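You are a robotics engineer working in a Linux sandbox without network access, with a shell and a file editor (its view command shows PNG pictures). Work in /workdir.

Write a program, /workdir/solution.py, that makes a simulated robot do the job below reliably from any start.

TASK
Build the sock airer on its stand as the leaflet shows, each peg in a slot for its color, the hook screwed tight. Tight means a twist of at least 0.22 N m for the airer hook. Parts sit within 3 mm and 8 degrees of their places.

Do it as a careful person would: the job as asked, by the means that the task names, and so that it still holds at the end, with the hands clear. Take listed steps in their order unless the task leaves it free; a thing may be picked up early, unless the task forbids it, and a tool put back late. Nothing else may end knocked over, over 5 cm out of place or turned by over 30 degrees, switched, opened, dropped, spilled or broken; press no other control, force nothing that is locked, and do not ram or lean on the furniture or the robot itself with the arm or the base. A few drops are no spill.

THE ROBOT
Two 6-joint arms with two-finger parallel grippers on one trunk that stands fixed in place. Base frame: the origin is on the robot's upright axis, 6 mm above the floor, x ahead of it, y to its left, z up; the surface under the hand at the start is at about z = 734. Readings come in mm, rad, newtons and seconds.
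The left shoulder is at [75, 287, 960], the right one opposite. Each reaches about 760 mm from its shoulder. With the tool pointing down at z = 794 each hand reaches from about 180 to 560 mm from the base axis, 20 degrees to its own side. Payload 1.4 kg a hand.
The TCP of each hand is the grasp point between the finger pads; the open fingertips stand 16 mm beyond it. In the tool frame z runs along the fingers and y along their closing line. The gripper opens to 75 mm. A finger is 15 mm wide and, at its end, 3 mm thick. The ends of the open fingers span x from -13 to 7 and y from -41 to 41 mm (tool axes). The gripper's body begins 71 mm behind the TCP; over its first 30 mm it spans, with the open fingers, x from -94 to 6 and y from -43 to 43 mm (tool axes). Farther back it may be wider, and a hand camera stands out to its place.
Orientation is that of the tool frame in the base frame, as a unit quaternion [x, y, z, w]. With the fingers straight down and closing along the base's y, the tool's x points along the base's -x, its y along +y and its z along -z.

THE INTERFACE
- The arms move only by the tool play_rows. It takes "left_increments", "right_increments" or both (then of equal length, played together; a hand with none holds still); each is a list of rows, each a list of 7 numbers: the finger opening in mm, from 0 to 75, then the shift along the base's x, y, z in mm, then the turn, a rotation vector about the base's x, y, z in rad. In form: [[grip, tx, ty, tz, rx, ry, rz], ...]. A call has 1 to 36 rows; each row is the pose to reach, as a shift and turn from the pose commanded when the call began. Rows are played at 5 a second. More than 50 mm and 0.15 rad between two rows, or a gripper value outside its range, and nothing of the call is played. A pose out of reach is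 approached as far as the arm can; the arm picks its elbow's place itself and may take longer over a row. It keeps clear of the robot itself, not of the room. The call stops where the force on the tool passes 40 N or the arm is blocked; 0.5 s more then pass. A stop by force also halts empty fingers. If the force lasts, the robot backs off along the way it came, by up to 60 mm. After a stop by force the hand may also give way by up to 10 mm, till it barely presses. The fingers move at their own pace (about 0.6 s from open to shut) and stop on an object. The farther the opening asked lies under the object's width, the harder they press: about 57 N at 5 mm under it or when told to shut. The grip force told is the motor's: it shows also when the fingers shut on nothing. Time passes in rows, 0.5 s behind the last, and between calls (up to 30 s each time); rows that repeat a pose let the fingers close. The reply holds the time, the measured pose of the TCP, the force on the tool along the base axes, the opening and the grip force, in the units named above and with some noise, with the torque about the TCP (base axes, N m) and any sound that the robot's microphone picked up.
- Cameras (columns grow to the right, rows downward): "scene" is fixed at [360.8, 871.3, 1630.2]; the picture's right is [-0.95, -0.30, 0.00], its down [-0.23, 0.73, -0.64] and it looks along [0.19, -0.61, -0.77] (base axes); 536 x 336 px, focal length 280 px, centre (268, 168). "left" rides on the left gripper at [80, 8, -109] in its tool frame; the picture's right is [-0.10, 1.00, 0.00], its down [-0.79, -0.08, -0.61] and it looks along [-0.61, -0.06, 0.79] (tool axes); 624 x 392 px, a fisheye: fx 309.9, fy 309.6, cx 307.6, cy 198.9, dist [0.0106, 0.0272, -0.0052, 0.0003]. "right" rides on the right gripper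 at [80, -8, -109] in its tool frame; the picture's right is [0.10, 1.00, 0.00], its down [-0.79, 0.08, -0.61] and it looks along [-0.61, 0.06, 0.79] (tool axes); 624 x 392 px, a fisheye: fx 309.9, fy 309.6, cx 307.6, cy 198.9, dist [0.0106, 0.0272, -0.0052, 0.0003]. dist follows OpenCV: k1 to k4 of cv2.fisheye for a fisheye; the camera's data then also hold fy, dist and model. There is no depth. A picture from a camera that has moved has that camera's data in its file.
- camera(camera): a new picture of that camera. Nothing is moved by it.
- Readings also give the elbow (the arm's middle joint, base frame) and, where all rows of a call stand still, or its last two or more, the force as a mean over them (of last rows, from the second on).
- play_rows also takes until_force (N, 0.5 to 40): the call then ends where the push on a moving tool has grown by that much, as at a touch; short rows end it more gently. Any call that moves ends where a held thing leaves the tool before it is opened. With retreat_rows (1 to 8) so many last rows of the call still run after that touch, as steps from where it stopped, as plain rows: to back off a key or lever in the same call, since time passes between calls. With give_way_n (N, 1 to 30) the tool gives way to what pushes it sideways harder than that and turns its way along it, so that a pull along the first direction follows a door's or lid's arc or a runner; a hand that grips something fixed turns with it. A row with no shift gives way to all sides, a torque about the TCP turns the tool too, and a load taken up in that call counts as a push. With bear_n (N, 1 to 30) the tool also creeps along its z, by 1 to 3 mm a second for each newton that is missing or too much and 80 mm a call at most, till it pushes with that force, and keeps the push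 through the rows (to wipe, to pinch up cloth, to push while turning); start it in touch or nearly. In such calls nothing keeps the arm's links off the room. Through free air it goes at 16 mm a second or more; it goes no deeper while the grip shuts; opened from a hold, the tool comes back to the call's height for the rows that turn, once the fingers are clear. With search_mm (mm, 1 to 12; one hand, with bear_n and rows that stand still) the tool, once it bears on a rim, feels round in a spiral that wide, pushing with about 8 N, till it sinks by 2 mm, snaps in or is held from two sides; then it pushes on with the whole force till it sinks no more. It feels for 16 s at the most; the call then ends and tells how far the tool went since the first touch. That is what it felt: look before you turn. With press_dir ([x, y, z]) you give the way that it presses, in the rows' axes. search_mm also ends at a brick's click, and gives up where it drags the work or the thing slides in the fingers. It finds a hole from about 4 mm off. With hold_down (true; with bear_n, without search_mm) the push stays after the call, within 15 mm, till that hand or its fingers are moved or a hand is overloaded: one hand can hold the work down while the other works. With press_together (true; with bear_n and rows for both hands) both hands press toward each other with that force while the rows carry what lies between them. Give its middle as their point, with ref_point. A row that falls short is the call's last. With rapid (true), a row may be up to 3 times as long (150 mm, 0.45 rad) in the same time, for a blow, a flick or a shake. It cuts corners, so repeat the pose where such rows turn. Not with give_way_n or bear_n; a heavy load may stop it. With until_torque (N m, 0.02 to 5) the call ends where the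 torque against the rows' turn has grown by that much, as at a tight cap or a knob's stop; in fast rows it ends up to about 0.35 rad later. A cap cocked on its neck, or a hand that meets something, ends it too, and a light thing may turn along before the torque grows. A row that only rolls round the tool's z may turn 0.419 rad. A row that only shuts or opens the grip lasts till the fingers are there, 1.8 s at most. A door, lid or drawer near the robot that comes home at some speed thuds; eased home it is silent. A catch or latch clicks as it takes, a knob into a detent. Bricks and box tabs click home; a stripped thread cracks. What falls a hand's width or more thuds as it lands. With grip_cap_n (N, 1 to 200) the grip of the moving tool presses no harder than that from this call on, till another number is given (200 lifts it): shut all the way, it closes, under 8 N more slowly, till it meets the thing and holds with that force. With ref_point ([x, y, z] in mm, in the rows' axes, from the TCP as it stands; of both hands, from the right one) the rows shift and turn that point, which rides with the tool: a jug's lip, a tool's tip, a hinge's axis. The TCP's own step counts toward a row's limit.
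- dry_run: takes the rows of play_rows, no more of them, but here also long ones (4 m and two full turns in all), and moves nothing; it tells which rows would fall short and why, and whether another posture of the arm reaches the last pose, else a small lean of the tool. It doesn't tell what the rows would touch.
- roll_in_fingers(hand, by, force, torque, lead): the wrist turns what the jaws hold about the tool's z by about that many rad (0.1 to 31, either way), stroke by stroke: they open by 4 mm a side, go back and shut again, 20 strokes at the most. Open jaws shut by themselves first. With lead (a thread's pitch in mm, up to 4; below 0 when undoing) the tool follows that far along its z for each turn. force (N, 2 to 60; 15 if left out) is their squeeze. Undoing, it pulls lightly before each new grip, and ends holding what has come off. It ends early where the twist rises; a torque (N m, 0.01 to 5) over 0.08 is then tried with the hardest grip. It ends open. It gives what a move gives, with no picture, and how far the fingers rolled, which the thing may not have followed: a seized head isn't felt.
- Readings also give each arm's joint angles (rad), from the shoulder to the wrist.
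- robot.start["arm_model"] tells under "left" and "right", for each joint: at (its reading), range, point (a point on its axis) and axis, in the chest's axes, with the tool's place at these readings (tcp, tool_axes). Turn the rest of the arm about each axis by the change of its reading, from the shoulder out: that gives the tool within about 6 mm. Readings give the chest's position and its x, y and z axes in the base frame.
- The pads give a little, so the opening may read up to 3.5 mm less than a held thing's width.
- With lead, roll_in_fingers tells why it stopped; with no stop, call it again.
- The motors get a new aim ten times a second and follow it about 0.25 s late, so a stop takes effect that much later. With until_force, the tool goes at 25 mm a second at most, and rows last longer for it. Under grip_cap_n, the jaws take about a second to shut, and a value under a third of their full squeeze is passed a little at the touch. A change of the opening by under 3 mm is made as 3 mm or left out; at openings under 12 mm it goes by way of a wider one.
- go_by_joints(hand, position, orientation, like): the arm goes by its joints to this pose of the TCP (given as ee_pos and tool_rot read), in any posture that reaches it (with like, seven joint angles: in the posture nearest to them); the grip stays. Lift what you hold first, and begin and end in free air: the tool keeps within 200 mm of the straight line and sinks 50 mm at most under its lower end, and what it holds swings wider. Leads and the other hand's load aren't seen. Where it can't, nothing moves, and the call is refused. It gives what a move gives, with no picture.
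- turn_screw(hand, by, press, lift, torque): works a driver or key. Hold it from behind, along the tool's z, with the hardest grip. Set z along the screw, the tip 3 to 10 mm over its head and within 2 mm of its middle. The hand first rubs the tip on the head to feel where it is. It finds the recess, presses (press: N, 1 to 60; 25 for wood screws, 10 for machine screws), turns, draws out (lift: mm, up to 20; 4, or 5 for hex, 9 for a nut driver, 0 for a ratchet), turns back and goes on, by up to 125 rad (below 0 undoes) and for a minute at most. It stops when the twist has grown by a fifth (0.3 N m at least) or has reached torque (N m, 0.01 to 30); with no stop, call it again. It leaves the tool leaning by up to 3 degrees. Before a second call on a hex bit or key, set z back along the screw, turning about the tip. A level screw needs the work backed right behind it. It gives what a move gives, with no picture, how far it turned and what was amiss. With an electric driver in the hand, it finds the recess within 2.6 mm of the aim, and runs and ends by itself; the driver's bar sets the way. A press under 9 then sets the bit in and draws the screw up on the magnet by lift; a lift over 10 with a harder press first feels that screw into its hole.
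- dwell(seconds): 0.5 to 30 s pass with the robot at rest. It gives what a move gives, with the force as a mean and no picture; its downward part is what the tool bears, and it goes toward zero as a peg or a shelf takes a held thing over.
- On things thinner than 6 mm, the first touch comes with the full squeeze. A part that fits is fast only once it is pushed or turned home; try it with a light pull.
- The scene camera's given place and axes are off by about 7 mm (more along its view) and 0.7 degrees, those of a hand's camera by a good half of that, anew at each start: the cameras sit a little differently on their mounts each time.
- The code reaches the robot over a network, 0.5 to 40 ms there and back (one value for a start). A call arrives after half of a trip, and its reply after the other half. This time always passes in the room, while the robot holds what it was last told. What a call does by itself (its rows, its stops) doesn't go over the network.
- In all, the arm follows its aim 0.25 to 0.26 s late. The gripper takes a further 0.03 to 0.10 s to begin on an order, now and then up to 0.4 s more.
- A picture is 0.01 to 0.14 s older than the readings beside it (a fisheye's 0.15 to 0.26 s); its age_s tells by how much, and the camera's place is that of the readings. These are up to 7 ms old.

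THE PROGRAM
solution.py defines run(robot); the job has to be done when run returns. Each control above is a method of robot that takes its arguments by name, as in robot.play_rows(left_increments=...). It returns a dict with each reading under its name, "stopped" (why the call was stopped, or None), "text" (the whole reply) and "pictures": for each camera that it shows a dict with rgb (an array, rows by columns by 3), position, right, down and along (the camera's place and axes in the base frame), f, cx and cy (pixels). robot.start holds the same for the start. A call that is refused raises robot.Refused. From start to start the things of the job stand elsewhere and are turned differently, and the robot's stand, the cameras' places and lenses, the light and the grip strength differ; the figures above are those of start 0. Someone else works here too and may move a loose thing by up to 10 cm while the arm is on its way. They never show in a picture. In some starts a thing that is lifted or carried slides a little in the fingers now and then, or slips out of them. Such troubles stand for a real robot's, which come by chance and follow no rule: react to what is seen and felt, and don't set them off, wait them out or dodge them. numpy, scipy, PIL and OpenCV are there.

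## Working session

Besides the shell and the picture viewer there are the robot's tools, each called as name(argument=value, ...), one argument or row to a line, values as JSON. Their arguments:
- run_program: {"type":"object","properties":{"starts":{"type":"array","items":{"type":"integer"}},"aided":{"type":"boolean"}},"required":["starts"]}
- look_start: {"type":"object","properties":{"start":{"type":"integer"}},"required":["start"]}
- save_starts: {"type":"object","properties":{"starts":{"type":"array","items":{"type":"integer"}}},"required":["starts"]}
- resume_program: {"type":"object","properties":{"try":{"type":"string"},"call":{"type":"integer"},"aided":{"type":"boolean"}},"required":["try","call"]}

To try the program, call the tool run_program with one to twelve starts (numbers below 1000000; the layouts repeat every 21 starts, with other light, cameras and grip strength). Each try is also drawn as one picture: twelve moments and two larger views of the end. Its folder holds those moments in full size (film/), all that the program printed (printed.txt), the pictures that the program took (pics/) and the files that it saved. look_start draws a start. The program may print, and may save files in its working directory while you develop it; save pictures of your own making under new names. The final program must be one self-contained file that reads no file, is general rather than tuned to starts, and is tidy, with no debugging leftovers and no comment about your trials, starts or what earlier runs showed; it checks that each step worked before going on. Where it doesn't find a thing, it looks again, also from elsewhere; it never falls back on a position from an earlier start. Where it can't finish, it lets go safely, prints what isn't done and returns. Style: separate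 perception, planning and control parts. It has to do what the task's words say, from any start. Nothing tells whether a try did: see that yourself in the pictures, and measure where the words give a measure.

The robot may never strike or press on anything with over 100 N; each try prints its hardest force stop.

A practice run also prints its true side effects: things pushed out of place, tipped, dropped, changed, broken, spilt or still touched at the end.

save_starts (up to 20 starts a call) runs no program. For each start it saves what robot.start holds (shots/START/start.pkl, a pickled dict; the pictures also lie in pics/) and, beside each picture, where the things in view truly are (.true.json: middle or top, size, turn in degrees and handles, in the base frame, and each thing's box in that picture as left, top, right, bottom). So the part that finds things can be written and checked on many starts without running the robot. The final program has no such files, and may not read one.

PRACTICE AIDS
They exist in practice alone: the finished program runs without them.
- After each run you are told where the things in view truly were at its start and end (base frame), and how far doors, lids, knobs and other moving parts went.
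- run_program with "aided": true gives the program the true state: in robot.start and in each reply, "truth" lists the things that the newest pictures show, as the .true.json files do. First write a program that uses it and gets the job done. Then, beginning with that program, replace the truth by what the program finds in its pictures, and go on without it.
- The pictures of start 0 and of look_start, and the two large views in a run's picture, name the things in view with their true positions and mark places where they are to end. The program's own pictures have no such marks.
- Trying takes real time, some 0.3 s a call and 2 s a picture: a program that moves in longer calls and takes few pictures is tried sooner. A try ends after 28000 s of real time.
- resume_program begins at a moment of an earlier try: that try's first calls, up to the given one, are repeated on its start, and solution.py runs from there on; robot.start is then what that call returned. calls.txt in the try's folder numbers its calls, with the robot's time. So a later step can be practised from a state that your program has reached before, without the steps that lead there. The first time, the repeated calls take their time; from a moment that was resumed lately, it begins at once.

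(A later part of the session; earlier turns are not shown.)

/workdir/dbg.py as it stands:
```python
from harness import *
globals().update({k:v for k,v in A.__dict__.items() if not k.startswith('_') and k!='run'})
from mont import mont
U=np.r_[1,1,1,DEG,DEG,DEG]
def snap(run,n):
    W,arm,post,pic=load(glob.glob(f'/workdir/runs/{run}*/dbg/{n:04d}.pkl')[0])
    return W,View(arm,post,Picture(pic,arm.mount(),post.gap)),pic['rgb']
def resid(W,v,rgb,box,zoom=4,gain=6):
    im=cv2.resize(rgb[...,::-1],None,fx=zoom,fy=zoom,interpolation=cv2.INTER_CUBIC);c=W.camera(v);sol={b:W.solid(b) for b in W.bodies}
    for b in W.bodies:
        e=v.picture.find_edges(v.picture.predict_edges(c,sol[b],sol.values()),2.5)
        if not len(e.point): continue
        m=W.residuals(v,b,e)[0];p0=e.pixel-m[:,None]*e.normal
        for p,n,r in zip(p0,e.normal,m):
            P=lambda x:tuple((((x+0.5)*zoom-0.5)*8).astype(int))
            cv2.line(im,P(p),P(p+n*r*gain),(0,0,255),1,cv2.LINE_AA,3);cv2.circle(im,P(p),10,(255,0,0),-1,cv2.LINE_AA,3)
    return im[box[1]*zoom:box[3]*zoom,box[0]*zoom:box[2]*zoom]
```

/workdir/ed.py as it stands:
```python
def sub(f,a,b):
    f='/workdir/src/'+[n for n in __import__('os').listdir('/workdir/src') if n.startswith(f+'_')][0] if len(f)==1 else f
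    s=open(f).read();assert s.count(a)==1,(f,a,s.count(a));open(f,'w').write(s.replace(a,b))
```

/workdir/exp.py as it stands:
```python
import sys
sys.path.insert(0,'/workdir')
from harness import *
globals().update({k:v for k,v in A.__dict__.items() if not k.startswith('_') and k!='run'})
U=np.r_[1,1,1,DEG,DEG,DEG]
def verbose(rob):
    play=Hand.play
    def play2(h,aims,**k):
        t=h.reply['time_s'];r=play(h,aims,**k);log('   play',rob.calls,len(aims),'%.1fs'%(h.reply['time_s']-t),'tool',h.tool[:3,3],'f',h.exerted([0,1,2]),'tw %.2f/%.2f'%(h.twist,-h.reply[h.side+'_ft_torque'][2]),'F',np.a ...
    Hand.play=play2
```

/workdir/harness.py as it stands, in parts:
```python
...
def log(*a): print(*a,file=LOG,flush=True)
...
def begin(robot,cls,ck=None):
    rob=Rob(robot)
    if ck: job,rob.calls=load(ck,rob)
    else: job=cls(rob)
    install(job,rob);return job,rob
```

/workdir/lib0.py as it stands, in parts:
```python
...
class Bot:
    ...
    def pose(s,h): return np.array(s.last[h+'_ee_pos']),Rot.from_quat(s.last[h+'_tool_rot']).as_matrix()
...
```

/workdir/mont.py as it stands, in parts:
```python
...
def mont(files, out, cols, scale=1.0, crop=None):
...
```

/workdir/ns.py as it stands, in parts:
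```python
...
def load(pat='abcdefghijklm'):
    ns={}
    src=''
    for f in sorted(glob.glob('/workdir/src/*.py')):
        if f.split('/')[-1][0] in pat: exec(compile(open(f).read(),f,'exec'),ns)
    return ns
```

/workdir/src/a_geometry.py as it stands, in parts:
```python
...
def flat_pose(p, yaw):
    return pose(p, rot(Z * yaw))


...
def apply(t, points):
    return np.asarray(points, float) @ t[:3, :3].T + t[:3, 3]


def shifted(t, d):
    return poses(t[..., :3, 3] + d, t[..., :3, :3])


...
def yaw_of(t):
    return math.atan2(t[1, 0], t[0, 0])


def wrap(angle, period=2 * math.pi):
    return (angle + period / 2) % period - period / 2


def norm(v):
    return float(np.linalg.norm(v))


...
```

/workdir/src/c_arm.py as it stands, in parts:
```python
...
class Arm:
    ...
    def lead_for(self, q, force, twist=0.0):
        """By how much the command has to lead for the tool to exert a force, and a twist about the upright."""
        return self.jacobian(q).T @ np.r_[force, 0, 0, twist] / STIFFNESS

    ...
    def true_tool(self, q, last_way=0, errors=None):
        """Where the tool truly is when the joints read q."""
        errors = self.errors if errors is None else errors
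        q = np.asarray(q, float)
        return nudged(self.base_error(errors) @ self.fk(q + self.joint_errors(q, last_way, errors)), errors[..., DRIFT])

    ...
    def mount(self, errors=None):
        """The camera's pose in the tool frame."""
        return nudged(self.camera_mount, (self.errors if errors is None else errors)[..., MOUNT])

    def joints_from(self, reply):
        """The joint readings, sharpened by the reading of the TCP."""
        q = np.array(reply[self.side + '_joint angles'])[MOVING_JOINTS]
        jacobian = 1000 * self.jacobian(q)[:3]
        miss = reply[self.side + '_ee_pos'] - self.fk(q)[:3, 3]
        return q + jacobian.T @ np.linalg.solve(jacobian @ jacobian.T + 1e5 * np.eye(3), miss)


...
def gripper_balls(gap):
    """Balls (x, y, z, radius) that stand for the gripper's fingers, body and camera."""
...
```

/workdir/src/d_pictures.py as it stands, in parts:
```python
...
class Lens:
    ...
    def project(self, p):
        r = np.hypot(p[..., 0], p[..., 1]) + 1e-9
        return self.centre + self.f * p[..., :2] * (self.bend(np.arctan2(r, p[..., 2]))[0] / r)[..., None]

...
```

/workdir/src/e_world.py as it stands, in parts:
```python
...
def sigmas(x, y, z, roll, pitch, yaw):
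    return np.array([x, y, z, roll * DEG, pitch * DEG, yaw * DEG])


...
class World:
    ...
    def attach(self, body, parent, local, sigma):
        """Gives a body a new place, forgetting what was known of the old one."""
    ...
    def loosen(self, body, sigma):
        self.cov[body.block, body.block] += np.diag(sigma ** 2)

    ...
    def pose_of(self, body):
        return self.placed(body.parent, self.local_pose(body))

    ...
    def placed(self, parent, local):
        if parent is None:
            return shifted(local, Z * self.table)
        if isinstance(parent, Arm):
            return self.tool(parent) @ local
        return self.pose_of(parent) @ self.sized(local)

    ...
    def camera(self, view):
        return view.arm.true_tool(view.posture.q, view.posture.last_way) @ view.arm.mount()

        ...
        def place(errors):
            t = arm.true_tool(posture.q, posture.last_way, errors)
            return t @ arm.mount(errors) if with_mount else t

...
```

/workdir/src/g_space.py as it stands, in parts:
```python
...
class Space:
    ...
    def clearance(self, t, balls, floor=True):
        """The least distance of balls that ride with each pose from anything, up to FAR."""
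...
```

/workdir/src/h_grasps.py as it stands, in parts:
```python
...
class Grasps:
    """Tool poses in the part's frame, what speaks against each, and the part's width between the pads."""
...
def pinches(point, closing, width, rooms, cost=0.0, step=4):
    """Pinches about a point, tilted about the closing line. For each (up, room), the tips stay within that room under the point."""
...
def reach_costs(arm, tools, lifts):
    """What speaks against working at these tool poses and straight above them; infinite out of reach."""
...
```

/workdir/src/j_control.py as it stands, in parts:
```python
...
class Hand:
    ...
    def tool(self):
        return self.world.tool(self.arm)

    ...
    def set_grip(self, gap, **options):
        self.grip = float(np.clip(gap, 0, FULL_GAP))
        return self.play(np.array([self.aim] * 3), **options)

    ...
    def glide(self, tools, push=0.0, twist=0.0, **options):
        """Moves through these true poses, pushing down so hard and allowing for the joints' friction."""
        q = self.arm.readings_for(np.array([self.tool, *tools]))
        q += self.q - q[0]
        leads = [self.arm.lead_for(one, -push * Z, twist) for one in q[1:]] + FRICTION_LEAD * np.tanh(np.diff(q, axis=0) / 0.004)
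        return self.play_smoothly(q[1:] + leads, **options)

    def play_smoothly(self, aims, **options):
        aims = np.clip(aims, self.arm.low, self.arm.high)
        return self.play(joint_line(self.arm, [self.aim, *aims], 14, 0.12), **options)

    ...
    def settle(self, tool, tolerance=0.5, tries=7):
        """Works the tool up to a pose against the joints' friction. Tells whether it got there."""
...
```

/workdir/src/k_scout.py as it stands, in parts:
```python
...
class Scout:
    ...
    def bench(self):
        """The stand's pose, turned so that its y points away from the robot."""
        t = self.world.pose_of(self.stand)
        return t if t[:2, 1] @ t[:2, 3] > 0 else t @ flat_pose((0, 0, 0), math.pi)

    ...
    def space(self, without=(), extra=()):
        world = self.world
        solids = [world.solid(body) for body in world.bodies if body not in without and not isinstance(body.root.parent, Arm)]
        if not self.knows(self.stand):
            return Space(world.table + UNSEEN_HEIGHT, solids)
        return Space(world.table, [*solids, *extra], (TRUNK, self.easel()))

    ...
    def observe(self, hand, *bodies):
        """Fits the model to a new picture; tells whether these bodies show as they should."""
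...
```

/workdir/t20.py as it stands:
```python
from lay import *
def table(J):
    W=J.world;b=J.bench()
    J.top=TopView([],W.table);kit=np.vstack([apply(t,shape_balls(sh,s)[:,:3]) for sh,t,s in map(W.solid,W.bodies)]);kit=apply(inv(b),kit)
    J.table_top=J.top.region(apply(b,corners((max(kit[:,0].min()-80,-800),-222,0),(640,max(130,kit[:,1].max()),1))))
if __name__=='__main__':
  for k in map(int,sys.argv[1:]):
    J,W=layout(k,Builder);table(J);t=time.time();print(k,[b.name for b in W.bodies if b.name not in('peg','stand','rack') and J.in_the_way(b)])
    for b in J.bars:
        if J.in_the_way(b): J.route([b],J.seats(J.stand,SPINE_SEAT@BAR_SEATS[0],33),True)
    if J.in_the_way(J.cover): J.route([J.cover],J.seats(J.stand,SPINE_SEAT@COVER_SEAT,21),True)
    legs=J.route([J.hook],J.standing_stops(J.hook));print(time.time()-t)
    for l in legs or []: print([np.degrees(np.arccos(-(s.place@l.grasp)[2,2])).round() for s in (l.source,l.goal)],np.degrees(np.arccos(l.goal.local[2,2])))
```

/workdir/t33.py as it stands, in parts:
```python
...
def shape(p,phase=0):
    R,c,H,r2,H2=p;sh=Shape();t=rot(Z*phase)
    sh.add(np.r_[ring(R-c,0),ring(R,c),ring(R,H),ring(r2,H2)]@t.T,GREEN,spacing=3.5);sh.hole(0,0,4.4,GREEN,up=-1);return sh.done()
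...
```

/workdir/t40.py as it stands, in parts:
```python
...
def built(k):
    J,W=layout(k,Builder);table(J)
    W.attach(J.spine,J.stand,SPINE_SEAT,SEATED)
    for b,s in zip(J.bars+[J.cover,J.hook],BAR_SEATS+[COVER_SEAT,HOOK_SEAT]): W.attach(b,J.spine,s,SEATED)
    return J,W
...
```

```bash
cd /workdir && grep -n "checkpoint\|blocked\|^left" runs/034_start1/log.txt | cut -c1-150; n=$(grep -n "checkpoint cover" runs/034_start1/log.txt | cut -d: -f1); tail -n +$n runs/034_start1/log.txt | grep -v truth | sed 's/  */ /g; s/\[ /[/g; s/array//g; s/ \]/]/g' | cut -c1-260
```

```text
41:left -0.2 off [ 0.5  1.1  0.9  0.  -0.1 -0. ]
83:left -0.5 off [ 0.7 -0.8 -0.4  0.  -0.2 -0. ]
131:left -1.9 off [ 0.2  0.6  0.3  0.2 -2.6  0.1]
171:blocked 16.1
183:left -0.4 off [-1.   0.4 -0.1  0.8 -0.2 -0.1]
234:left -1.1 off [ 0.4 -1.   0.3 -0.1 -0.2 -0.1]
240:checkpoint cover call 327 cpu 10
270:checkpoint over call 345 cpu 13
282:left 7.795986161852625
302:checkpoint first call 363 cpu 17
checkpoint cover call 327 cpu 10
route hook 2.2 [('right', ([-10.2, 0. , 18.3]), ([494.6, 75.4, 852.8]))]
turn 100.0
 play 328 21 6.1s tool [551.9 -398.7 789.9] f [0.2 0.5 -0.4] tw -0.06/-0.01 F [0.1 -0.1 1.2] gap 58.3 
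 look 329 r 0.83 hook:58/0.95/32/1.00 d3.6
 play 330 3 1.6s tool [550.7 -397.8 764.5] f [0.5 0.7 -1.1] tw -0.12/-0.02 F [4. -2.2 0.3] gap 58.3 
 play 331 1 0.7s tool [550.2 -395.6 763.8] f [0.6 0.5 -0.7] tw -0.10/-0.00 F [-0.1 0.8 0.2] gap 58.3 
 play 332 1 0.8s tool [551.5 -395.6 763.1] f [0.2 0.5 -0.3] tw -0.05/-0.04 F [4.8 -2.6 -1.4] gap 58.3 
 play 333 2 1.0s tool [553.1 -395.9 755.3] f [0.3 0.6 -0.5] tw -0.03/-0.00 F [-0.2 -0.1 0.6] gap 58.3 
 look 334 r 0.73 hook:52/0.87/30/0.90 d1.0
 play 335 1 1.0s tool [552.6 -393.1 747.3] f [-0.6 -0. 0.7] tw -0.01/-0.04 F [-2.2 0.9 0.4] gap 58.3 
 play 336 1 0.8s tool [553. -392.8 747.8] f [-0.3 -0.2 0.8] tw -0.11/0.02 F [1.6 0.1 -0.1] gap 58.3 
 play 337 1 0.7s tool [550.7 -393.3 748.3] f [-0.2 -0.5 1.2] tw -0.10/-0.02 F [1.4 0.1 -0.5] gap 58.3 
 play 338 1 0.7s tool [551.7 -397.4 750.2] f [-0.1 -0.1 0.4] tw -0.07/-0.02 F [-2.8 1.6 0.3] gap 58.3 
 play 339 3 1.4s tool [551.9 -397.8 750.5] f [-0.1 -0.1 0.7] tw -0.11/0.04 F [0.2 0.2 0.9] gap 28.3 
 play 340 4 1.3s tool [554.6 -400.4 776.3] f [0.1 0.2 0.4] tw -0.07/0.05 F [3.9 -2. -2.1] gap 28.3 
 look 341 r 0.77 
 grip True 2.3 px [-0.1 0. 1.2 -0.3 -1.1 0.2]
 play 342 23 5.7s tool [491.3 62.5 889.2] f [0. -0.4 0.7] tw -0.03/0.01 F [-3.4 -2. -1.7] gap 28.3 
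 look 343 r 0.86 
 grip True 0.2 px [0.2 -0. -0.2 0. 0. -0.1]
 play 344 2 1.2s tool [491.9 63.4 880.6] f [0.2 0.4 -0.7] tw -0.04/-0.00 F [0.9 0.4 -0.4] gap 28.3 
 look 345 r 0.86 
 grip True 0.4 px [0.2 -0. -0.4 -0.2 -0.4 0.1]
T [{'centre': [496.0, 72.0, 829.0], 'yaw': -96.0, 'tilt': 0, 'foot_top_z': [805.0, 852.0]}, {'centre': [495.0, 72.0, 896.0], 'yaw': 86.0, 'tilt': 3, 'foot_top_z': [858.0, 934.0]}] yaw 84.0 [-1.2 -0.4 9.4]
checkpoint over call 345 cpu 13
 play 346 1 1.0s tool [491.7 63.3 877.] f [0.3 0.5 -0.7] tw -0.02/-0.02 F [0.5 -0.4 -0.1] gap 28.3 
 play 347 1 0.7s tool [492.9 64.2 873.5] f [0.2 0.2 -0.4] tw 0.04/-0.00 F [0.2 -0.5 1.1] gap 28.3 
 play 348 1 0.7s tool [493. 64.4 873.5] f [0.2 0.3 -0.4] tw 0.08/-0.01 F [-1.6 -0.4 1.6] gap 28.3 
 play 349 1 0.8s tool [493.4 64.6 871.4] f [-0.2 -0.4 0.3] tw 0.02/-0.00 F [-4.1 -2.1 0.3] gap 28.3 
 play 350 1 0.9s tool [492.4 64.7 868.9] f [-0.2 -0. -0.6] tw 0.04/0.01 F [-4.9 -2.2 1.6] gap 28.3 
 play 351 1 0.8s tool [492.7 64.6 869.2] f [0.1 0.3 -1.] tw 0.03/0.03 F [-4.7 -2.6 1.5] gap 28.3 
 play 352 1 0.7s tool [493.5 64.2 869.7] f [0.3 0.3 -1.1] tw 0.01/-0.00 F [-1.2 -2.3 1.4] gap 28.3 
 play 353 1 0.7s tool [492.6 64.7 869.1] f [0.5 0.7 -1.8] tw -0.00/0.03 F [1.1 -0.4 3.] gap 28.3 
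 play 354 1 0.7s tool [492.7 64.6 868.4] f [0.7 0.7 -2.] tw -0.01/-0.01 F [-2.7 -3. 4.6] gap 28.3 
 play 355 3 1.2s tool [491.7 65.8 868.] f [2. 2.3 -4.8] tw 0.01/-0.05 F [-1.1 -2.7 8.2] gap 28.3 
 play 356 1 0.7s tool [492.5 65.6 868.3] f [2. 2.1 -4.6] tw 0.01/-0.07 F [-1.4 -2.9 8.4] gap 28.3 
left 7.795986161852625
 look 357 r 0.86 
 grip True 1.1 px [-0.9 0. 0.6 0.2 -2. -0.1]
T [{'centre': [496.0, 72.0, 829.0], 'yaw': -96.0, 'tilt': 0, 'foot_top_z': [805.0, 852.0]}, {'centre': [496.0, 73.0, 886.0], 'yaw': 87.0, 'tilt': 0, 'foot_top_z': [849.0, 923.0]}] yaw 84.0 [0.1 2.6 -2.5]
 play 358 12 3.2s tool [486.9 68.5 869.4] f [0.4 0.2 -4.3] tw -0.02/-0.06 F [-1.6 -0.9 3.] gap 28.3 {'until_torque': 0.3} 
 look 359 r 0.82 spine:55/0.51/11/0.91 d0.9
 grip True 3.7 px [-2.2 0. 3.1 -0. -4.9 0.]
T [{'centre': [496.0, 72.0, 829.0], 'yaw': -96.0, 'tilt': 0, 'foot_top_z': [805.0, 852.0]}, {'centre': [497.0, 72.0, 885.0], 'yaw': 37.0, 'tilt': 0, 'foot_top_z': [848.0, 922.0]}] yaw 34.0 [5.4 3.6 -3.4]
 play 360 11 6.5s tool [483.6 78.3 868.7] f [1.3 0.4 -4.1] tw 0.22/0.01 F [-0.3 -2.4 2.9] gap 28.3 {'until_torque': 0.3} 
 look 361 r 0.78 
 grip True 1.1 px [1.6 0.1 -1.6 0.3 4.2 -0.3]
T [{'centre': [496.0, 72.0, 829.0], 'yaw': -96.0, 'tilt': 0, 'foot_top_z': [805.0, 852.0]}, {'centre': [497.0, 72.0, 885.0], 'yaw': -14.0, 'tilt': 0, 'foot_top_z': [848.0, 922.0]}] yaw -16.0 [4. -1.2 -3.4]
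 play 362 4 1.8s tool [485.1 77.8 869.2] f [-0.1 -0. 2.4] tw 0.04/-0.00 F [4. 5.3 -2.7] gap 28.3 
 look 363 r 0.75 stand:31/0.32/27/0.22 d1.4
 grip True 1.3 px [1.1 -0.1 -1.3 0.1 2.2 -0.2]
T [{'centre': [496.0, 72.0, 829.0], 'yaw': -97.0, 'tilt': 0, 'foot_top_z': [805.0, 852.0]}, {'centre': [496.0, 72.0, 885.0], 'yaw': -14.0, 'tilt': 0, 'foot_top_z': [848.0, 922.0]}] yaw -16.0 [2.6 -0.7 -3.2]
checkpoint first call 363 cpu 17
```

View /workdir/runs/034_start1/film.png

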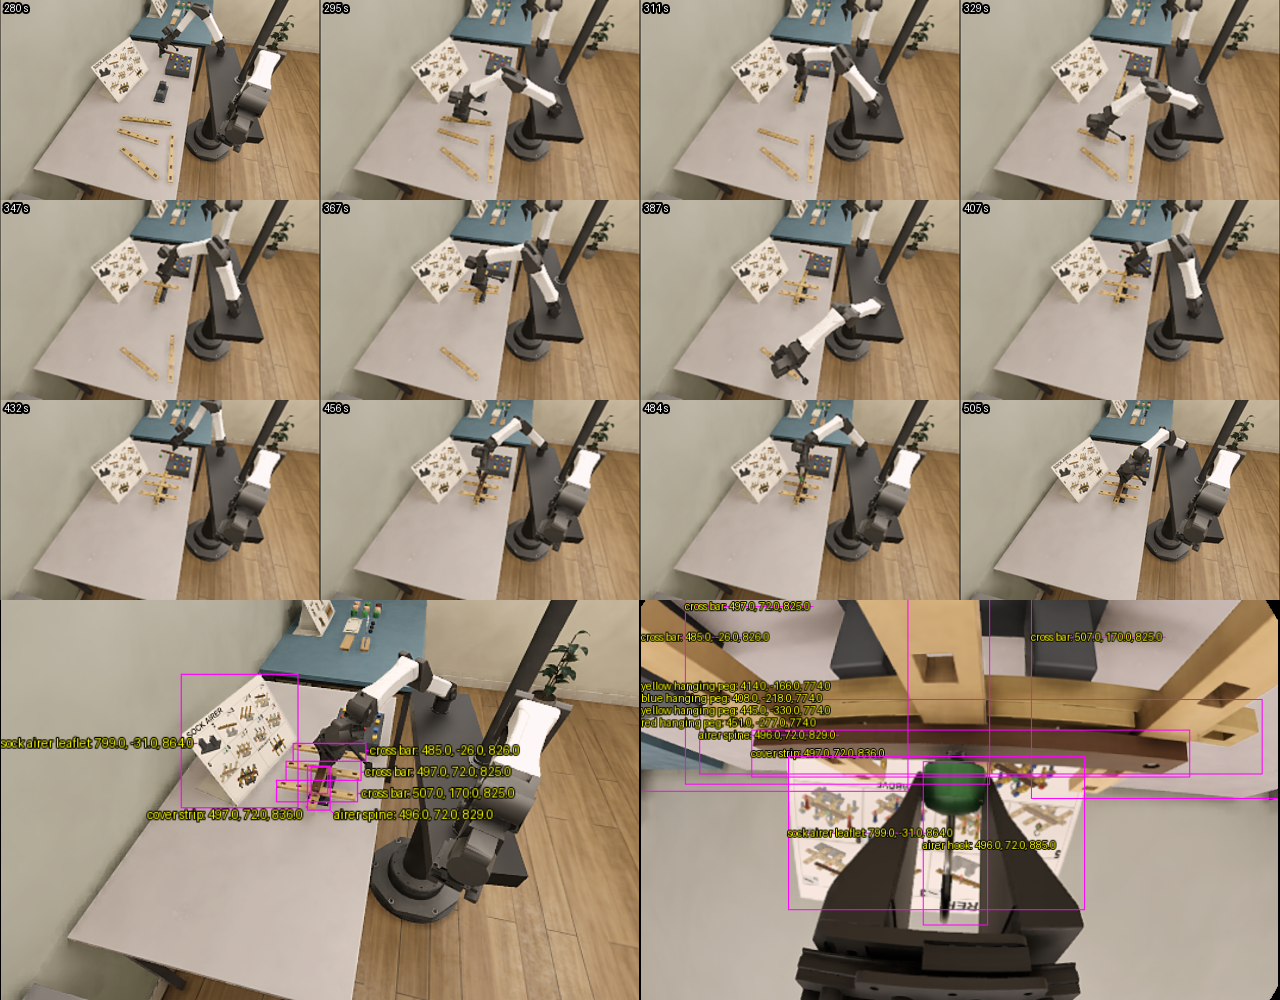

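```bash
cd /workdir && cat t44.py t40.py lay.py; ls runs/034_start1/film | head -30; cat mont.py
```

```text
from t40 import *
A.note=lambda *a:None
for k in range(21):
    J,W=built(k);out=[];G=grasps_for(PEGS[YELLOW],W.scale,Z);pegs={c:[p for p in J.pegs if p.shape is PEGS[c]] for c in PEGS}
    for col,seats in ((YELLOW,[(b,pose((x,0,12))) for b in J.bars for x in(-60,60)]),(BLUE,[(b,pose((x,0,12))) for b in J.bars for x in(-115,115)]),(RED,[(J.spine,pose((x,0,14))) for x in(-148,148)])):
        seats.sort(key=lambda s:-(inv(J.bench())@W.placed(*s))[1,3])
        for par,loc in seats:
            best={};sp=J.space()
            for drop in (0,30):
              for st in J.seats(par,loc,61):
                T=shifted(st.place@G.tools,Z*drop)
                for arm in W.arms.values():
                    c=reach_costs(arm,T,np.array(st.lift-drop-12))+G.costs
                    for i in np.argsort(c):
                        if not np.isfinite(c[i]): break
                        B=gripper_balls(G.widths[i]+12);B=B[B[:,2]<8]
                        if sp.clearance(T[i],B)>3:
                            if c[i]<best.get(drop,(99,))[0]: best[drop]=(c[i],'%s%s%d'%(arm.side[0],'x' if G.widths[i]>19*W.scale else '',np.degrees(np.arccos(-T[i,2,2]))))
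                            break
              if best: break
            out.append(best[0][1] if 0 in best else '('+best[30][1]+')' if best else 'NONE')
            W.attach(pegs[col].pop(),par,loc,IN_SLOT)
        out.append('|')
    print(k,*out)
from t20 import *
def built(k):
    J,W=layout(k,Builder);table(J)
    W.attach(J.spine,J.stand,SPINE_SEAT,SEATED)
    for b,s in zip(J.bars+[J.cover,J.hook],BAR_SEATS+[COVER_SEAT,HOOK_SEAT]): W.attach(b,J.spine,s,SEATED)
    return J,W
if __name__=='__main__':
  for k in range(21):
    J,W=built(k);H=W.pose_of(J.hook);out=[]
    if k==0: a=W.arms['left'];print(np.degrees(a.low),np.degrees(a.high),a.to_wrist,a.links)
    sp=J.space([J.hook])
    for arm in W.arms.values():
        res=[]
        for tilt in (10,0,-10,-20,-30,-40,-50):
            g=Grasps.pinch([(W.scale*Z*7.6,0)],[Y],Z,[tilt],5.6,29).tools[0]
            yaws=np.arange(0,360,5)*DEG
            T=poses(H[:3,3],turns(2,yaws))@g
            q=arm.readings_for(T);ok=arm.slack(q)>0.08
            ok[ok]=sp.clearance(T[ok],gripper_balls(59)[gripper_balls(59)[:,2]<0])>4
            best=run_=0
            for o in np.r_[ok,ok]: run_=run_+1 if o else 0;best=max(best,run_)
            res.append(max(0,best-1)*5)
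        out.append('%s d%d %s'%(arm.side[0],norm((H[:3,3]-arm.foot)[:2]),res))
    print(k,'%.2f'%W.scale,H[:2,3].round(),int(np.degrees(yaw_of(J.bench()))),*out)
from dbg import *
def survey_dir(k): return sorted(glob.glob(f'/workdir/runs/00[89]_start{k}')+glob.glob(f'/workdir/runs/010_start{k}'))[-1]
def layout(k,cls=None):
    f=f'/workdir/v/start{k}.pkl'
    if not os.path.exists(f): pickle.dump(pickle.load(open(survey_dir(k)+'/log.pkl','rb'))[0],open(f,'wb'))
    class R: start=pickle.load(open(f,'rb'))
    J=(cls or Scout)(R);W=J.world;x,cov,bs=pickle.load(open(f'/workdir/v/w{k}.pkl','rb'))
    if k in(9,17):
        bs=list(bs);i=[n for n,_ in bs].index('spine');a,b=bs[i][1],bs[i+3][1];bs[i]=('spine',b);bs[i+3]=('bar',shifted(a,a[:3,0]*np.sign(a[0,0])*30))
    X0=W.x.copy();X0[W.SCALE],X0[W.HEIGHT]=x[84:86];W.set_state(X0);pegs=iter(J.pegs);bars=iter(J.bars)
    for name,local in bs:
        b=next(pegs) if name=='peg' else next(bars) if name=='bar' else getattr(J,name)
        W.attach(b,J.rack if name=='peg' else None,local,ON_TABLE)
    h=pickle.load(open(f'/workdir/v/hook{k}.pkl','rb'));c=apply(h,Z*8)
    yaw={8:-83*DEG,16:165*DEG}.get(k,math.atan2(h[1,2],h[0,2]))
    W.attach(J.hook,None,resting(HOOK,W.scale,rot(Z*yaw)@lying(HOOK,70*DEG),c[:2]),ROLLED_ABOUT)
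    return J,W
def draw(J,extra=(),k=0.3):
    W=J.world;im=np.full((int(1000*k),int(1600*k),3),255,np.uint8)
    P=lambda p:np.c_[(950-p[:,1])*k,(950-p[:,0])*k]
    for a in W.arms.values():
        for r in (500,600,690): cv2.circle(im,tuple(P(a.foot[None])[0].astype(int)),int(r*k),(225,225,225),1)
    for sh,t,s in [W.solid(b) for b in W.bodies]:
        for piece,m in zip(sh.pieces,sh.material): cv2.fillConvexPoly(im,cv2.convexHull((8*P(apply(t,piece*s))).astype(np.int32)),tuple((COLOURS[m][::-1]*230).tolist()),cv2.LINE_AA,3)
    for sh,t,s in extra:
        cv2.polylines(im,[cv2.convexHull((8*P(apply(t,np.vstack(sh.pieces)*s))).astype(np.int32))],True,(200,0,200),1,cv2.LINE_AA,3)
    return im
def ghosts(J):
    W=J.world;sp=W.placed(J.stand,pose((0,0,75)))
    return [(SPINE,sp,W.scale)]+[(BAR,sp@W.sized(flat_pose((x,0,14),math.pi/2)),W.scale) for x in(-100,0,100)]+[(COVER,sp@W.sized(pose((0,0,26))),W.scale)]
if __name__=='__main__':
    ims=[]
    for k in range(21):
        J,W=layout(k);im=draw(J,ghosts(J),0.25);cv2.putText(im,'%d s%.2f'%(k,W.scale),(3,14),0,0.5,(0,0,0),1);ims.append(im[20:230])
    mont(ims,'v/m.png',4)
00_280s.png
01_295s.png
02_311s.png
03_329s.png
04_347s.png
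05_367s.png
06_387s.png
07_407s.png
08_432s.png
09_456s.png
10_484s.png
11_505s.png
import sys, cv2, numpy as np
def mont(files, out, cols, scale=1.0, crop=None):
    ims=[]
    for f in files:
        im=cv2.imread(f) if isinstance(f,str) else f
        if crop: im=im[crop[1]:crop[3],crop[0]:crop[2]]
        im=cv2.resize(im,None,fx=scale,fy=scale,interpolation=cv2.INTER_CUBIC if scale>1 else cv2.INTER_AREA)
        if isinstance(f,str): cv2.putText(im,'/'.join(f.split('/')[-3:]).replace('/pics/',' ')[:-4],(3,12),0,0.4,(0,255,255),1)
        ims.append(im)
    h=max(i.shape[0] for i in ims); w=max(i.shape[1] for i in ims)
    rows=(len(ims)+cols-1)//cols
    M=np.zeros((rows*h,cols*w,3),np.uint8)
    for k,i in enumerate(ims):
        M[k//cols*h:k//cols*h+i.shape[0],k%cols*w:k%cols*w+i.shape[1]]=i
    cv2.imwrite(out,M)
if __name__=='__main__':
    a=sys.argv
    crop=None if a[4]=='-' else [int(x) for x in a[4].split(',')]
    mont(a[5:],a[1],int(a[2]),float(a[3]),crop)
```

```bash
cd /workdir && python3 - <<'EOF'
import cv2,glob
from mont import mont
fs=sorted(glob.glob('runs/034_start1/film/*.png'));print(cv2.imread(fs[0]).shape)
ims=[]
for k,(cx,cy) in ((1,(150,118)),(3,(160,125)),(6,(122,165))):
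    im=cv2.imread(fs[k]);s=im.shape[1]/320;x,y=int(cx*s),int(cy*s);r=int(34*s)
    ims.append(cv2.resize(im[max(0,y-r):y+r,x-r:x+r],None,fx=400/(2*r),fy=400/(2*r),interpolation=cv2.INTER_CUBIC))
mont(ims,'v/m.png',3)
EOF
python3 - <<'EOF'
import sys;sys.path.insert(0,'/workdir')
from t40 import *
for k in range(21):
    J,W=built(k);b=J.bench();out=[]
    if k==0: a=W.arms['left'];print(a.to_wrist,a.links,a.shoulder)
    for arm in W.arms.values():
        p=apply(b,W.scale*np.array([0,115,0]))-arm.foot;out.append('%s d%d az%d'%(arm.side[0],norm(p[:2]),np.degrees(wrap(math.atan2(p[1],p[0])-math.atan2(b[1,1],b[0,1])))))
    print(k,'%.2f'%W.scale,*out,end=' ;  ')
EOF
```

```text
(400, 640, 3)
[ -44.1   -0.  -166.4] [  0.+264.j -60.+245.j  -0. +74.j] (20.00096998656606+960j)
0 1.00 l d652 az-11 r d741 az39 ;  1 0.98 l d595 az-16 r d662 az39 ;  2 0.95 l d503 az-19 r d661 az40 ;  3 1.00 l d387 az4 r d922 az30 ;  4 1.08 l d496 az-19 r d681 az38 ;  5 1.07 l d569 az-11 r d738 az41 ;  6 0.93 l d565 az-9 r d703 az45 ;  7 0.96 l d560 az-20 r d711 az34 ;  8 0.92 l d594 az-7 r d732 az44 ;  9 1.05 l d574 az-19 r d658 az37 ;  10 0.95 l d554 az-9 r d708 az45 ;  11 0.94 l d595 az-21 r d620 az38 ;  12 0.96 l d602 az-15 r d739 az36 ;  13 0.94 l d677 az-21 r d704 az30 ;  14 1.02 l d669 az-18 r d741 az31 ;  15 0.94 l d578 az-23 r d613 az36 ;  16 0.96 l d688 az-15 r d722 az34 ;  17 0.99 l d496 az-7 r d762 az44 ;  18 1.01 l d570 az-17 r d667 az39 ;  19 1.02 l d638 az-24 r d649 az31 ;  20 0.95 l d550 az-19 r d625 az41 ;  
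```

View /workdir/v/m.png

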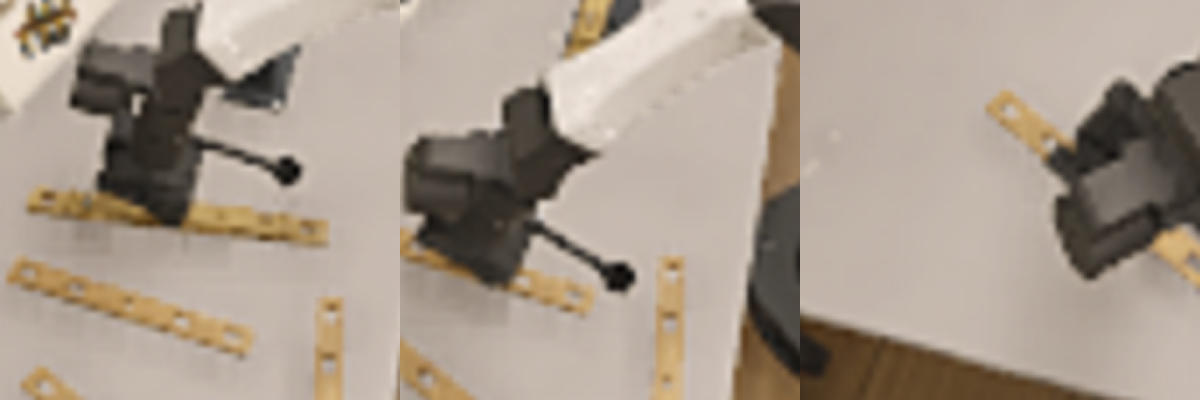

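```bash
cd /workdir && cat dbg.py | head -30; cat > t45.py <<'EOF'
from dbg import *
res=[]
for f in sorted(glob.glob('runs/033_start1/dbg/*.pkl'))[:12]+sorted(glob.glob('runs/025_start1/dbg/*.pkl'))[:0]:
    W,arm,post,pic=load(f)
    other=[a for a in W.arms.values() if a is not arm][0]
    cam=arm.true_tool(post.q,post.last_way)@arm.mount();L=Lens(pic)
    p=apply(inv(cam)@W.tool(other),np.array([[86,0,-117.]]));print(f[-8:],arm.side,L.project(p),norm(p))
for k in range(21):
    S=pickle.load(open(f'v/start{k}.pkl','rb'))
    for s,o in (('left','right'),('right','left')):
        d=S['pictures'][s];c=pose(d['position'],np.array([d['right'],d['down'],d['along']]).T);p=apply(inv(c),np.array([S['pictures'][o]['position']]))
        if p[0,2]>0.3*norm(p): print(k,s,p)
ims=[]
for k in range(8):
    S=pickle.load(open(f'v/start{k}.pkl','rb'));d=S['pictures']['scene'];c=pose(d['position'],np.array([d['right'],d['down'],d['along']]).T)
    T=pose(S['left_ee_pos'],Rotation.from_quat(S['left_tool_rot']).as_matrix())
    P=lambda p:(lambda q:q[:,:2]/q[:,2:]*d['f']+(d['cx'],d['cy']))(apply(inv(c)@T,np.array(p,float)))
    u,v=P([[20,0,-100]])[0].astype(int);r=36;im=cv2.resize(np.pad(d['rgb'],((r,r),(r,r),(0,0)))[v:v+2*r,u:u+2*r,::-1],None,fx=5,fy=5,interpolation=cv2.INTER_CUBIC)
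    dist=apply(inv(c)@T,[[86,0,-117]])[0,2];q=(P([[86,8,-117]])[0]-(u-r,v-r))*5
    cv2.circle(im,tuple(q.astype(int)),int(5*15*d['f']/dist),(0,0,255),1);ims.append(im)
mont(ims,'v/m.png',4)
EOF
python3 t45.py
```

```text
from harness import *
globals().update({k:v for k,v in A.__dict__.items() if not k.startswith('_') and k!='run'})
from mont import mont
U=np.r_[1,1,1,DEG,DEG,DEG]
def snap(run,n):
    W,arm,post,pic=load(glob.glob(f'/workdir/runs/{run}*/dbg/{n:04d}.pkl')[0])
    return W,View(arm,post,Picture(pic,arm.mount(),post.gap)),pic['rgb']
def resid(W,v,rgb,box,zoom=4,gain=6):
    im=cv2.resize(rgb[...,::-1],None,fx=zoom,fy=zoom,interpolation=cv2.INTER_CUBIC);c=W.camera(v);sol={b:W.solid(b) for b in W.bodies}
    for b in W.bodies:
        e=v.picture.find_edges(v.picture.predict_edges(c,sol[b],sol.values()),2.5)
        if not len(e.point): continue
        m=W.residuals(v,b,e)[0];p0=e.pixel-m[:,None]*e.normal
        for p,n,r in zip(p0,e.normal,m):
            P=lambda x:tuple((((x+0.5)*zoom-0.5)*8).astype(int))
            cv2.line(im,P(p),P(p+n*r*gain),(0,0,255),1,cv2.LINE_AA,3);cv2.circle(im,P(p),10,(255,0,0),-1,cv2.LINE_AA,3)
    return im[box[1]*zoom:box[3]*zoom,box[0]*zoom:box[2]*zoom]
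0166.pkl right [[408.3 516.4]] 756.1204543205827
0172.pkl right [[408.  535.4]] 762.5430064447726
0180.pkl right [[405.1 500.2]] 742.8063912548046
0182.pkl right [[1006.5  167.5]] 556.462936066989
0184.pkl left [[228.3 387. ]] 217.9858726800352
0186.pkl right [[569.2 280.4]] 304.255699751675
0187.pkl left [[235.8 328.2]] 294.24506885638317
0189.pkl right [[ 607.1 -234.3]] 199.51773655918666
0190.pkl left [[265.1 403.7]] 191.4583955539735
0194.pkl right [[406.7 505.8]] 741.7329712736
0196.pkl right [[402.6 519.9]] 739.6540834727482
0210.pkl right [[404.8 551.3]] 755.9863062079858
```

View /workdir/v/m.png

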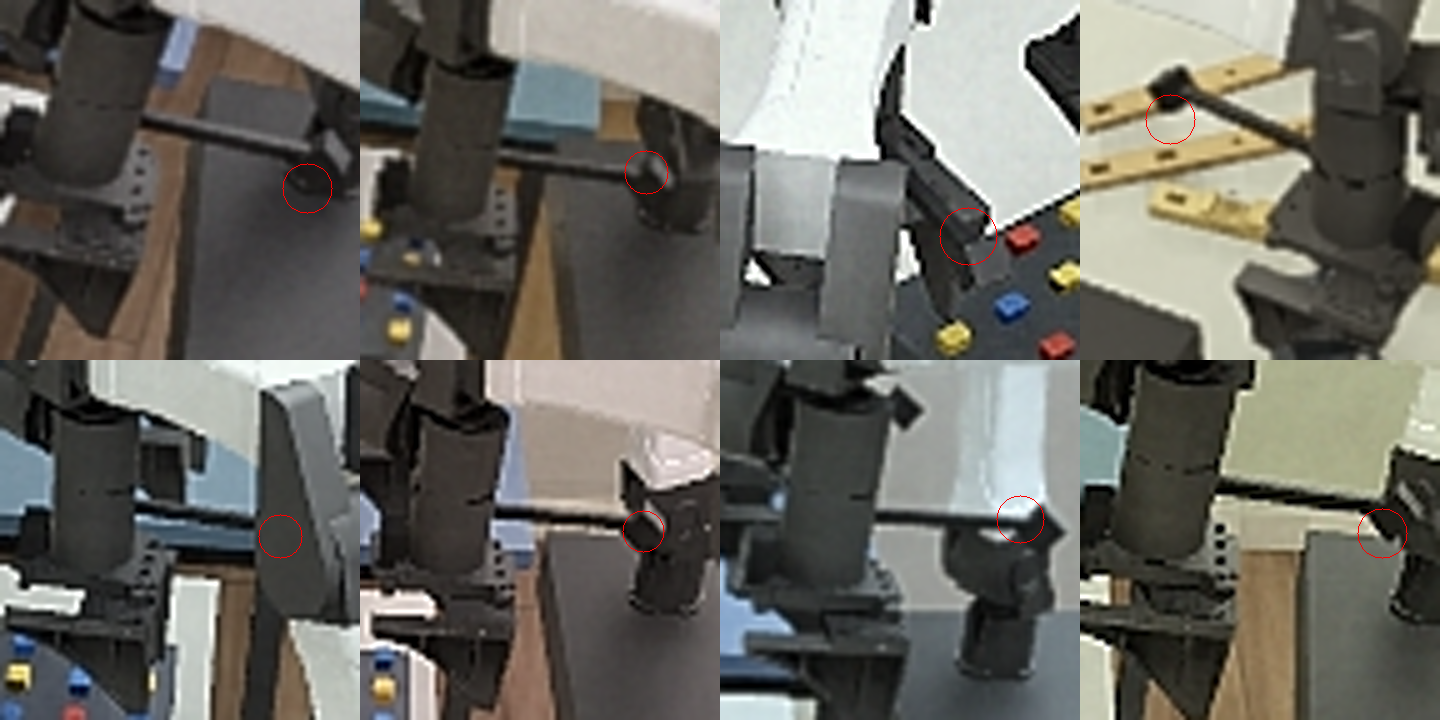

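```bash
cd /workdir && cat > t45.py <<'EOF'
from dbg import *
ims=[]
for n in (184,187):
    W,arm,post,pic=load('runs/033_start1/dbg/%04d.pkl'%n)
    other=[a for a in W.arms.values() if a is not arm][0]
    cam=arm.true_tool(post.q,post.last_way)@arm.mount();L=Lens(pic);z=3
    im=cv2.resize((255*(pic['rgb'][...,::-1]/255.)**0.6).astype(np.uint8),None,fx=z,fy=z,interpolation=cv2.INTER_CUBIC)
    for b in [(87,-9,-118,19),(60,-7,-118,5),(30,-5,-118,5),(0,-3,-118,5),(-44,0,-122,32),(-44,0,-166,32)]:
        p=apply(inv(cam)@W.tool(other),np.array([b[:3]],float));cv2.circle(im,tuple((L.project(p)[0]*z).astype(int)),int(z*b[3]*310/norm(p)),(0,0,255),1)
    ims.append(im[100*z:,90*z:350*z])
mont(ims,'v/m.png',2,0.8)
EOF
python3 t45.py
```

```text
(no output)
```

View /workdir/v/m.png

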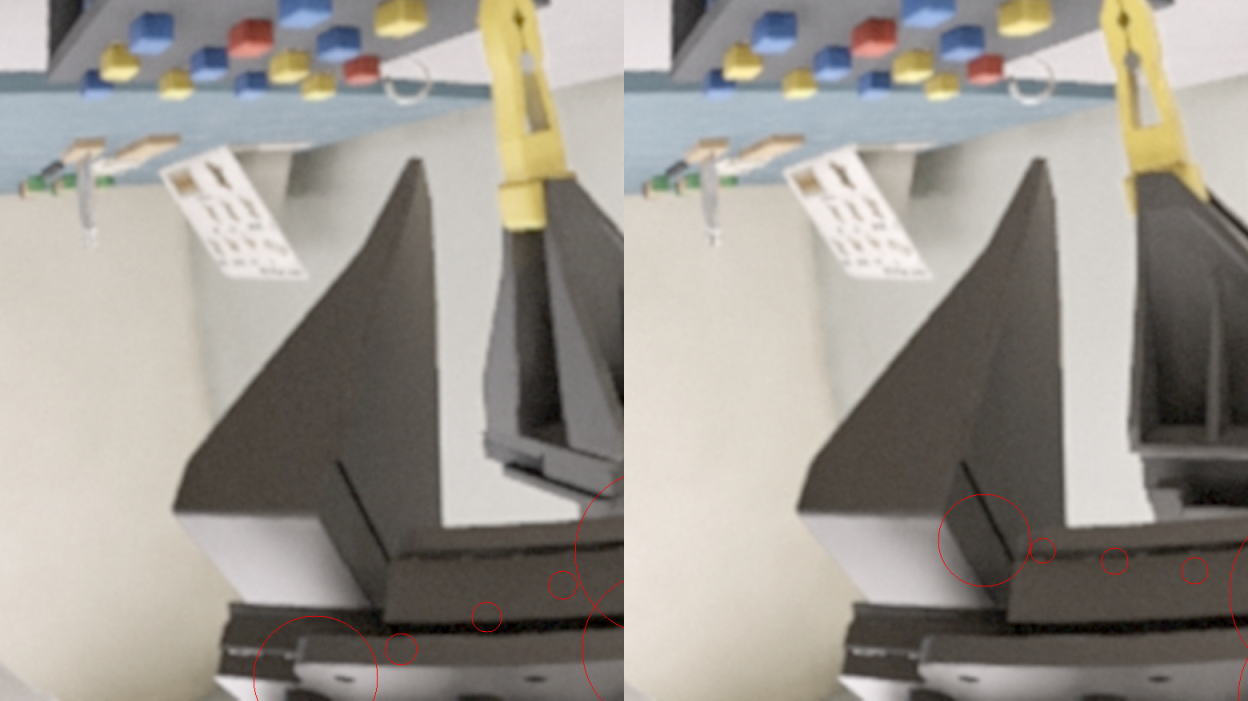

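```bash
cd /workdir && python3 - <<'EOF'
from ed import sub
sub('c','''def gripper_balls(gap):
    """Balls (x, y, z, radius) that stand for the gripper's fingers, body and camera."""''','''def gripper_balls(gap, sign=0):
    """Balls (x, y, z, radius) that stand for the gripper's fingers and body, and for the camera of the arm with this sign."""''')
sub('c','''    balls += [(-44, 0, -122, 48), (-44, 0, -170, 42), (20, 0, -122, 16), (50, 0, -122, 16), (86, 0, -117, 27)]
''','''    balls += [(-44, 0, -122, 40), (-44, 0, -170, 42), (86, 9 * sign, -117, 21)]
    balls += [(x, sign * (x + 44) / 14, -120, 7) for x in range(0, 65, 9)]
''')
sub('k','gripper_balls(max(hand.gap, hand.grip))','gripper_balls(max(hand.gap, hand.grip), hand.arm.sign)')
EOF
cat > t44.py <<'EOF'
from t40 import *
A.note=lambda *a:None
def fam(scale,betas):
    found=[];size=scale*np.array(CAP)
    for b in betas:
        c=rot(Z*b*DEG)@X;found+=pinches(Z*size[2]/2,c,np.abs(c[:2])@(size[:2]-4)+4,[(Z,size[2]/2-3.5)])
    return Grasps(*map(np.array,zip(*found)))
for k in range(21):
    J,W=built(k);out=[];F={'':fam(W.scale,(90,0)),'d':fam(W.scale,(42,-42))};pegs={c:[p for p in J.pegs if p.shape is PEGS[c]] for c in PEGS}
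    extra=[(HOOK,W.pose_of(J.hook)@flat_pose((0,0,0),a*DEG),W.scale) for a in (45,90,135)]
    for col,seats in ((YELLOW,[(b,pose((x,0,12))) for b in J.bars for x in(-60,60)]),(BLUE,[(b,pose((x,0,12))) for b in J.bars for x in(-115,115)]),(RED,[(J.spine,pose((x,0,14))) for x in(-148,148)])):
        seats.sort(key=lambda s:-(inv(J.bench())@W.placed(*s))[1,3])
        for n,(par,loc) in enumerate(seats):
            sp=J.space(extra=extra);res=[]
            for name,G in F.items():
              best=None
              for drop in (0,10,25,45):
               for st in J.seats(par,loc,61,(0,)):
                T=shifted(st.place@G.tools,Z*drop)
                for arm in W.arms.values():
                    c=reach_costs(arm,T,np.array(st.lift-drop-14))+G.costs
                    for i in np.argsort(c):
                        if not np.isfinite(c[i]): break
                        B=gripper_balls(G.widths[i]+12,arm.sign);B=B[B[:,2]<8]
                        if sp.clearance(np.array([T[i],shifted(T[i],Z*(65-drop))]),B).min()>4:
                            if best is None or c[i]<best[0]: best=(c[i],'%s%s%s%d%s'%(arm.side[0],name,'x' if not name and G.widths[i]>19*W.scale else '',np.degrees(np.arccos(-T[i,2,2]))+.1,'^%d'%drop if drop else ''))
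                            break
               if best: break
              res.append(best[1] if best else 'NONE')
              if best and not drop and best[0]<1.2: res=[];break
            if res: out.append('%d:'%n+'/'.join(res))
            W.attach(pegs[col].pop(),par,loc,IN_SLOT)
        out.append('|')
    print(k,*out)
EOF
time python3 t44.py
```

```text
0 1:l39^45/NONE | 0:l51^45/ld55^25 | |
1 | | |
2 | | |
3 | | |
4 | | |
5 | | |
6 | | |
7 | | |
8 | | |
9 | | |
10 | | |
11 | | |
12 | | |
13 0:l47^45/NONE | 1:l51^25/ld55^25 | |
14 0:l43^45/NONE | 1:NONE/ld55^25 | |
15 | | |
16 2:l47^45/NONE | 0:l47^10/ld59 2:l59^45/ld63^45 | |
17 | | |
18 | | |
19 | 0:NONE/ld48^10 | |
20 | | |
real	0m4.365s
user	0m4.280s
sys	0m0.084s
```

```bash
cd /workdir && cp -r src src_034 && cat > solution.py <<'EOF'
import sys
sys.path.insert(0,'/workdir')
from exp import *
def run(robot):
    J,rob=begin(robot,Builder,'/workdir/runs/034_start1/ck_first.pkl');W=J.world;verbose(rob)
    leg=J.leg;h=J.hands[leg.arm];goal=leg.goal;body=J.hook
    log('diverged',h.arm.joints_from(robot.start)-h.q,robot.start['right_finger_gap'])
    def tr():
        rob.camera(camera='right');log('T',[(t['centre'],t['yaw'],t['tilt']) for t in rob.truth if 'hook' in t['name'] or 'spine' in t['name']],'tool yaw %.1f'%np.degrees(yaw_of(h.tool@inv(leg.grasp))))
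    tr()
    for s in (1,-1,0):
        h.play_smoothly(np.array([h.q+h.arm.lead_for(h.q,4*s*h.tool[:3,1]-Z)]))
    y1=yaw_of(h.tool@inv(leg.grasp));h.held=None;W.attach(body,J.spine,pose(Z*43),sigmas(.1,.1,1,.1,.1,10))
    def arc(a,b,step,up=0): return [flat_pose(W.pose_of(body)[:3,3]+Z*up,y)@leg.grasp for y in np.linspace(a,b,int(abs(a-b)/step)+2)[1:]]
    for k in range(25):
        h.set_grip(59);y=yaw_of(h.tool@inv(leg.grasp));P=arc(y,y1+100*DEG,0.1,3);h.glide(P);W.loosen(body,sigmas(0,0,.5,0,0,10));J.observe(h,body);h.settle(arc(y,y1+100*DEG,0.1,2)[-1],1.5,3)
        h.set_grip(21);log('z',body.local[2,3]);tr()
        r=h.glide(arc(y1+100*DEG,y1,0.035,1),2.0,until_torque=0.2);tr()
        if r: break
    for tw in (0.2,0.2,0.3,0.3,0.45,0.45,0.45,0,0.6,0.6,0.8,0.8,1,1,1.3,1.3,1.6,1.6,2,2,0):
        h.glide([h.tool],1.0,tw);log('twist',tw);tr()
EOF
```

```text
(no output)
```

resume_program(
  try="034_start1",
  call=363,
  aided=true,
)

```text
start 1: the program ran to its end; ended at 1045 s after 275 calls; force stops 0; side effects: none; picture: runs/035_start1/film.png
truly, at the start (base frame, mm): airer spine middle [566.0, 324.0, 755.0], turned -1.0 degrees; cross bar middle [481.0, 219.0, 737.0], turned 11.0 degrees; cross bar middle [559.0, 590.0, 737.0], turned -30.0 degrees; cross bar middle [596.0, 436.0, 737.0], turned 168.0 degrees; cover strip middle [585.0, -79.0, 736.0], turned 89.0 degrees; red hanging peg middle [451.0, -277.0, 774.0], turned -96.0 degrees; red hanging peg middle [359.0, -213.0, 774.0], turned -96.0 degrees; yellow hanging peg middle [316.0, -155.0, 774.0], turned -96.0 degrees; yellow hanging peg middle [304.0, -260.0, 774.0], turned -96.0 degrees; yellow hanging peg middle [347.0, -319.0, 774.0], turned -96.0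 degrees; yellow hanging peg middle [414.0, -166.0, 774.0], turned -96.0 degrees; yellow hanging peg middle [402.0, -271.0, 774.0], turned -96.0 degrees; yellow hanging peg middle [445.0, -330.0, 774.0], turned -96.0 degrees; blue hanging peg middle [310.0, -207.0, 774.0], turned -96.0 degrees; blue hanging peg middle [298.0, -313.0, 774.0], turned -96.0 degrees; blue hanging peg middle [365.0, -160.0, 774.0], turned -96.0 degrees
truly, at the end (base frame, mm): airer spine middle [496.0, 72.0, 829.0], turned -96.0 degrees; cross bar middle [507.0, 170.0, 825.0], turned -7.0 degrees; cross bar middle [484.0, -26.0, 825.0], turned -6.0 degrees; cross bar middle [496.0, 72.0, 825.0], turned 175.0 degrees; cover strip middle [527.0, 65.0, 836.0], turned 84.0 degrees; airer hook middle [480.0, 193.0, 743.0], turned 109.0 degrees; sock airer leaflet middle [799.0, -31.0, 864.0], turned -111.0 degrees
```

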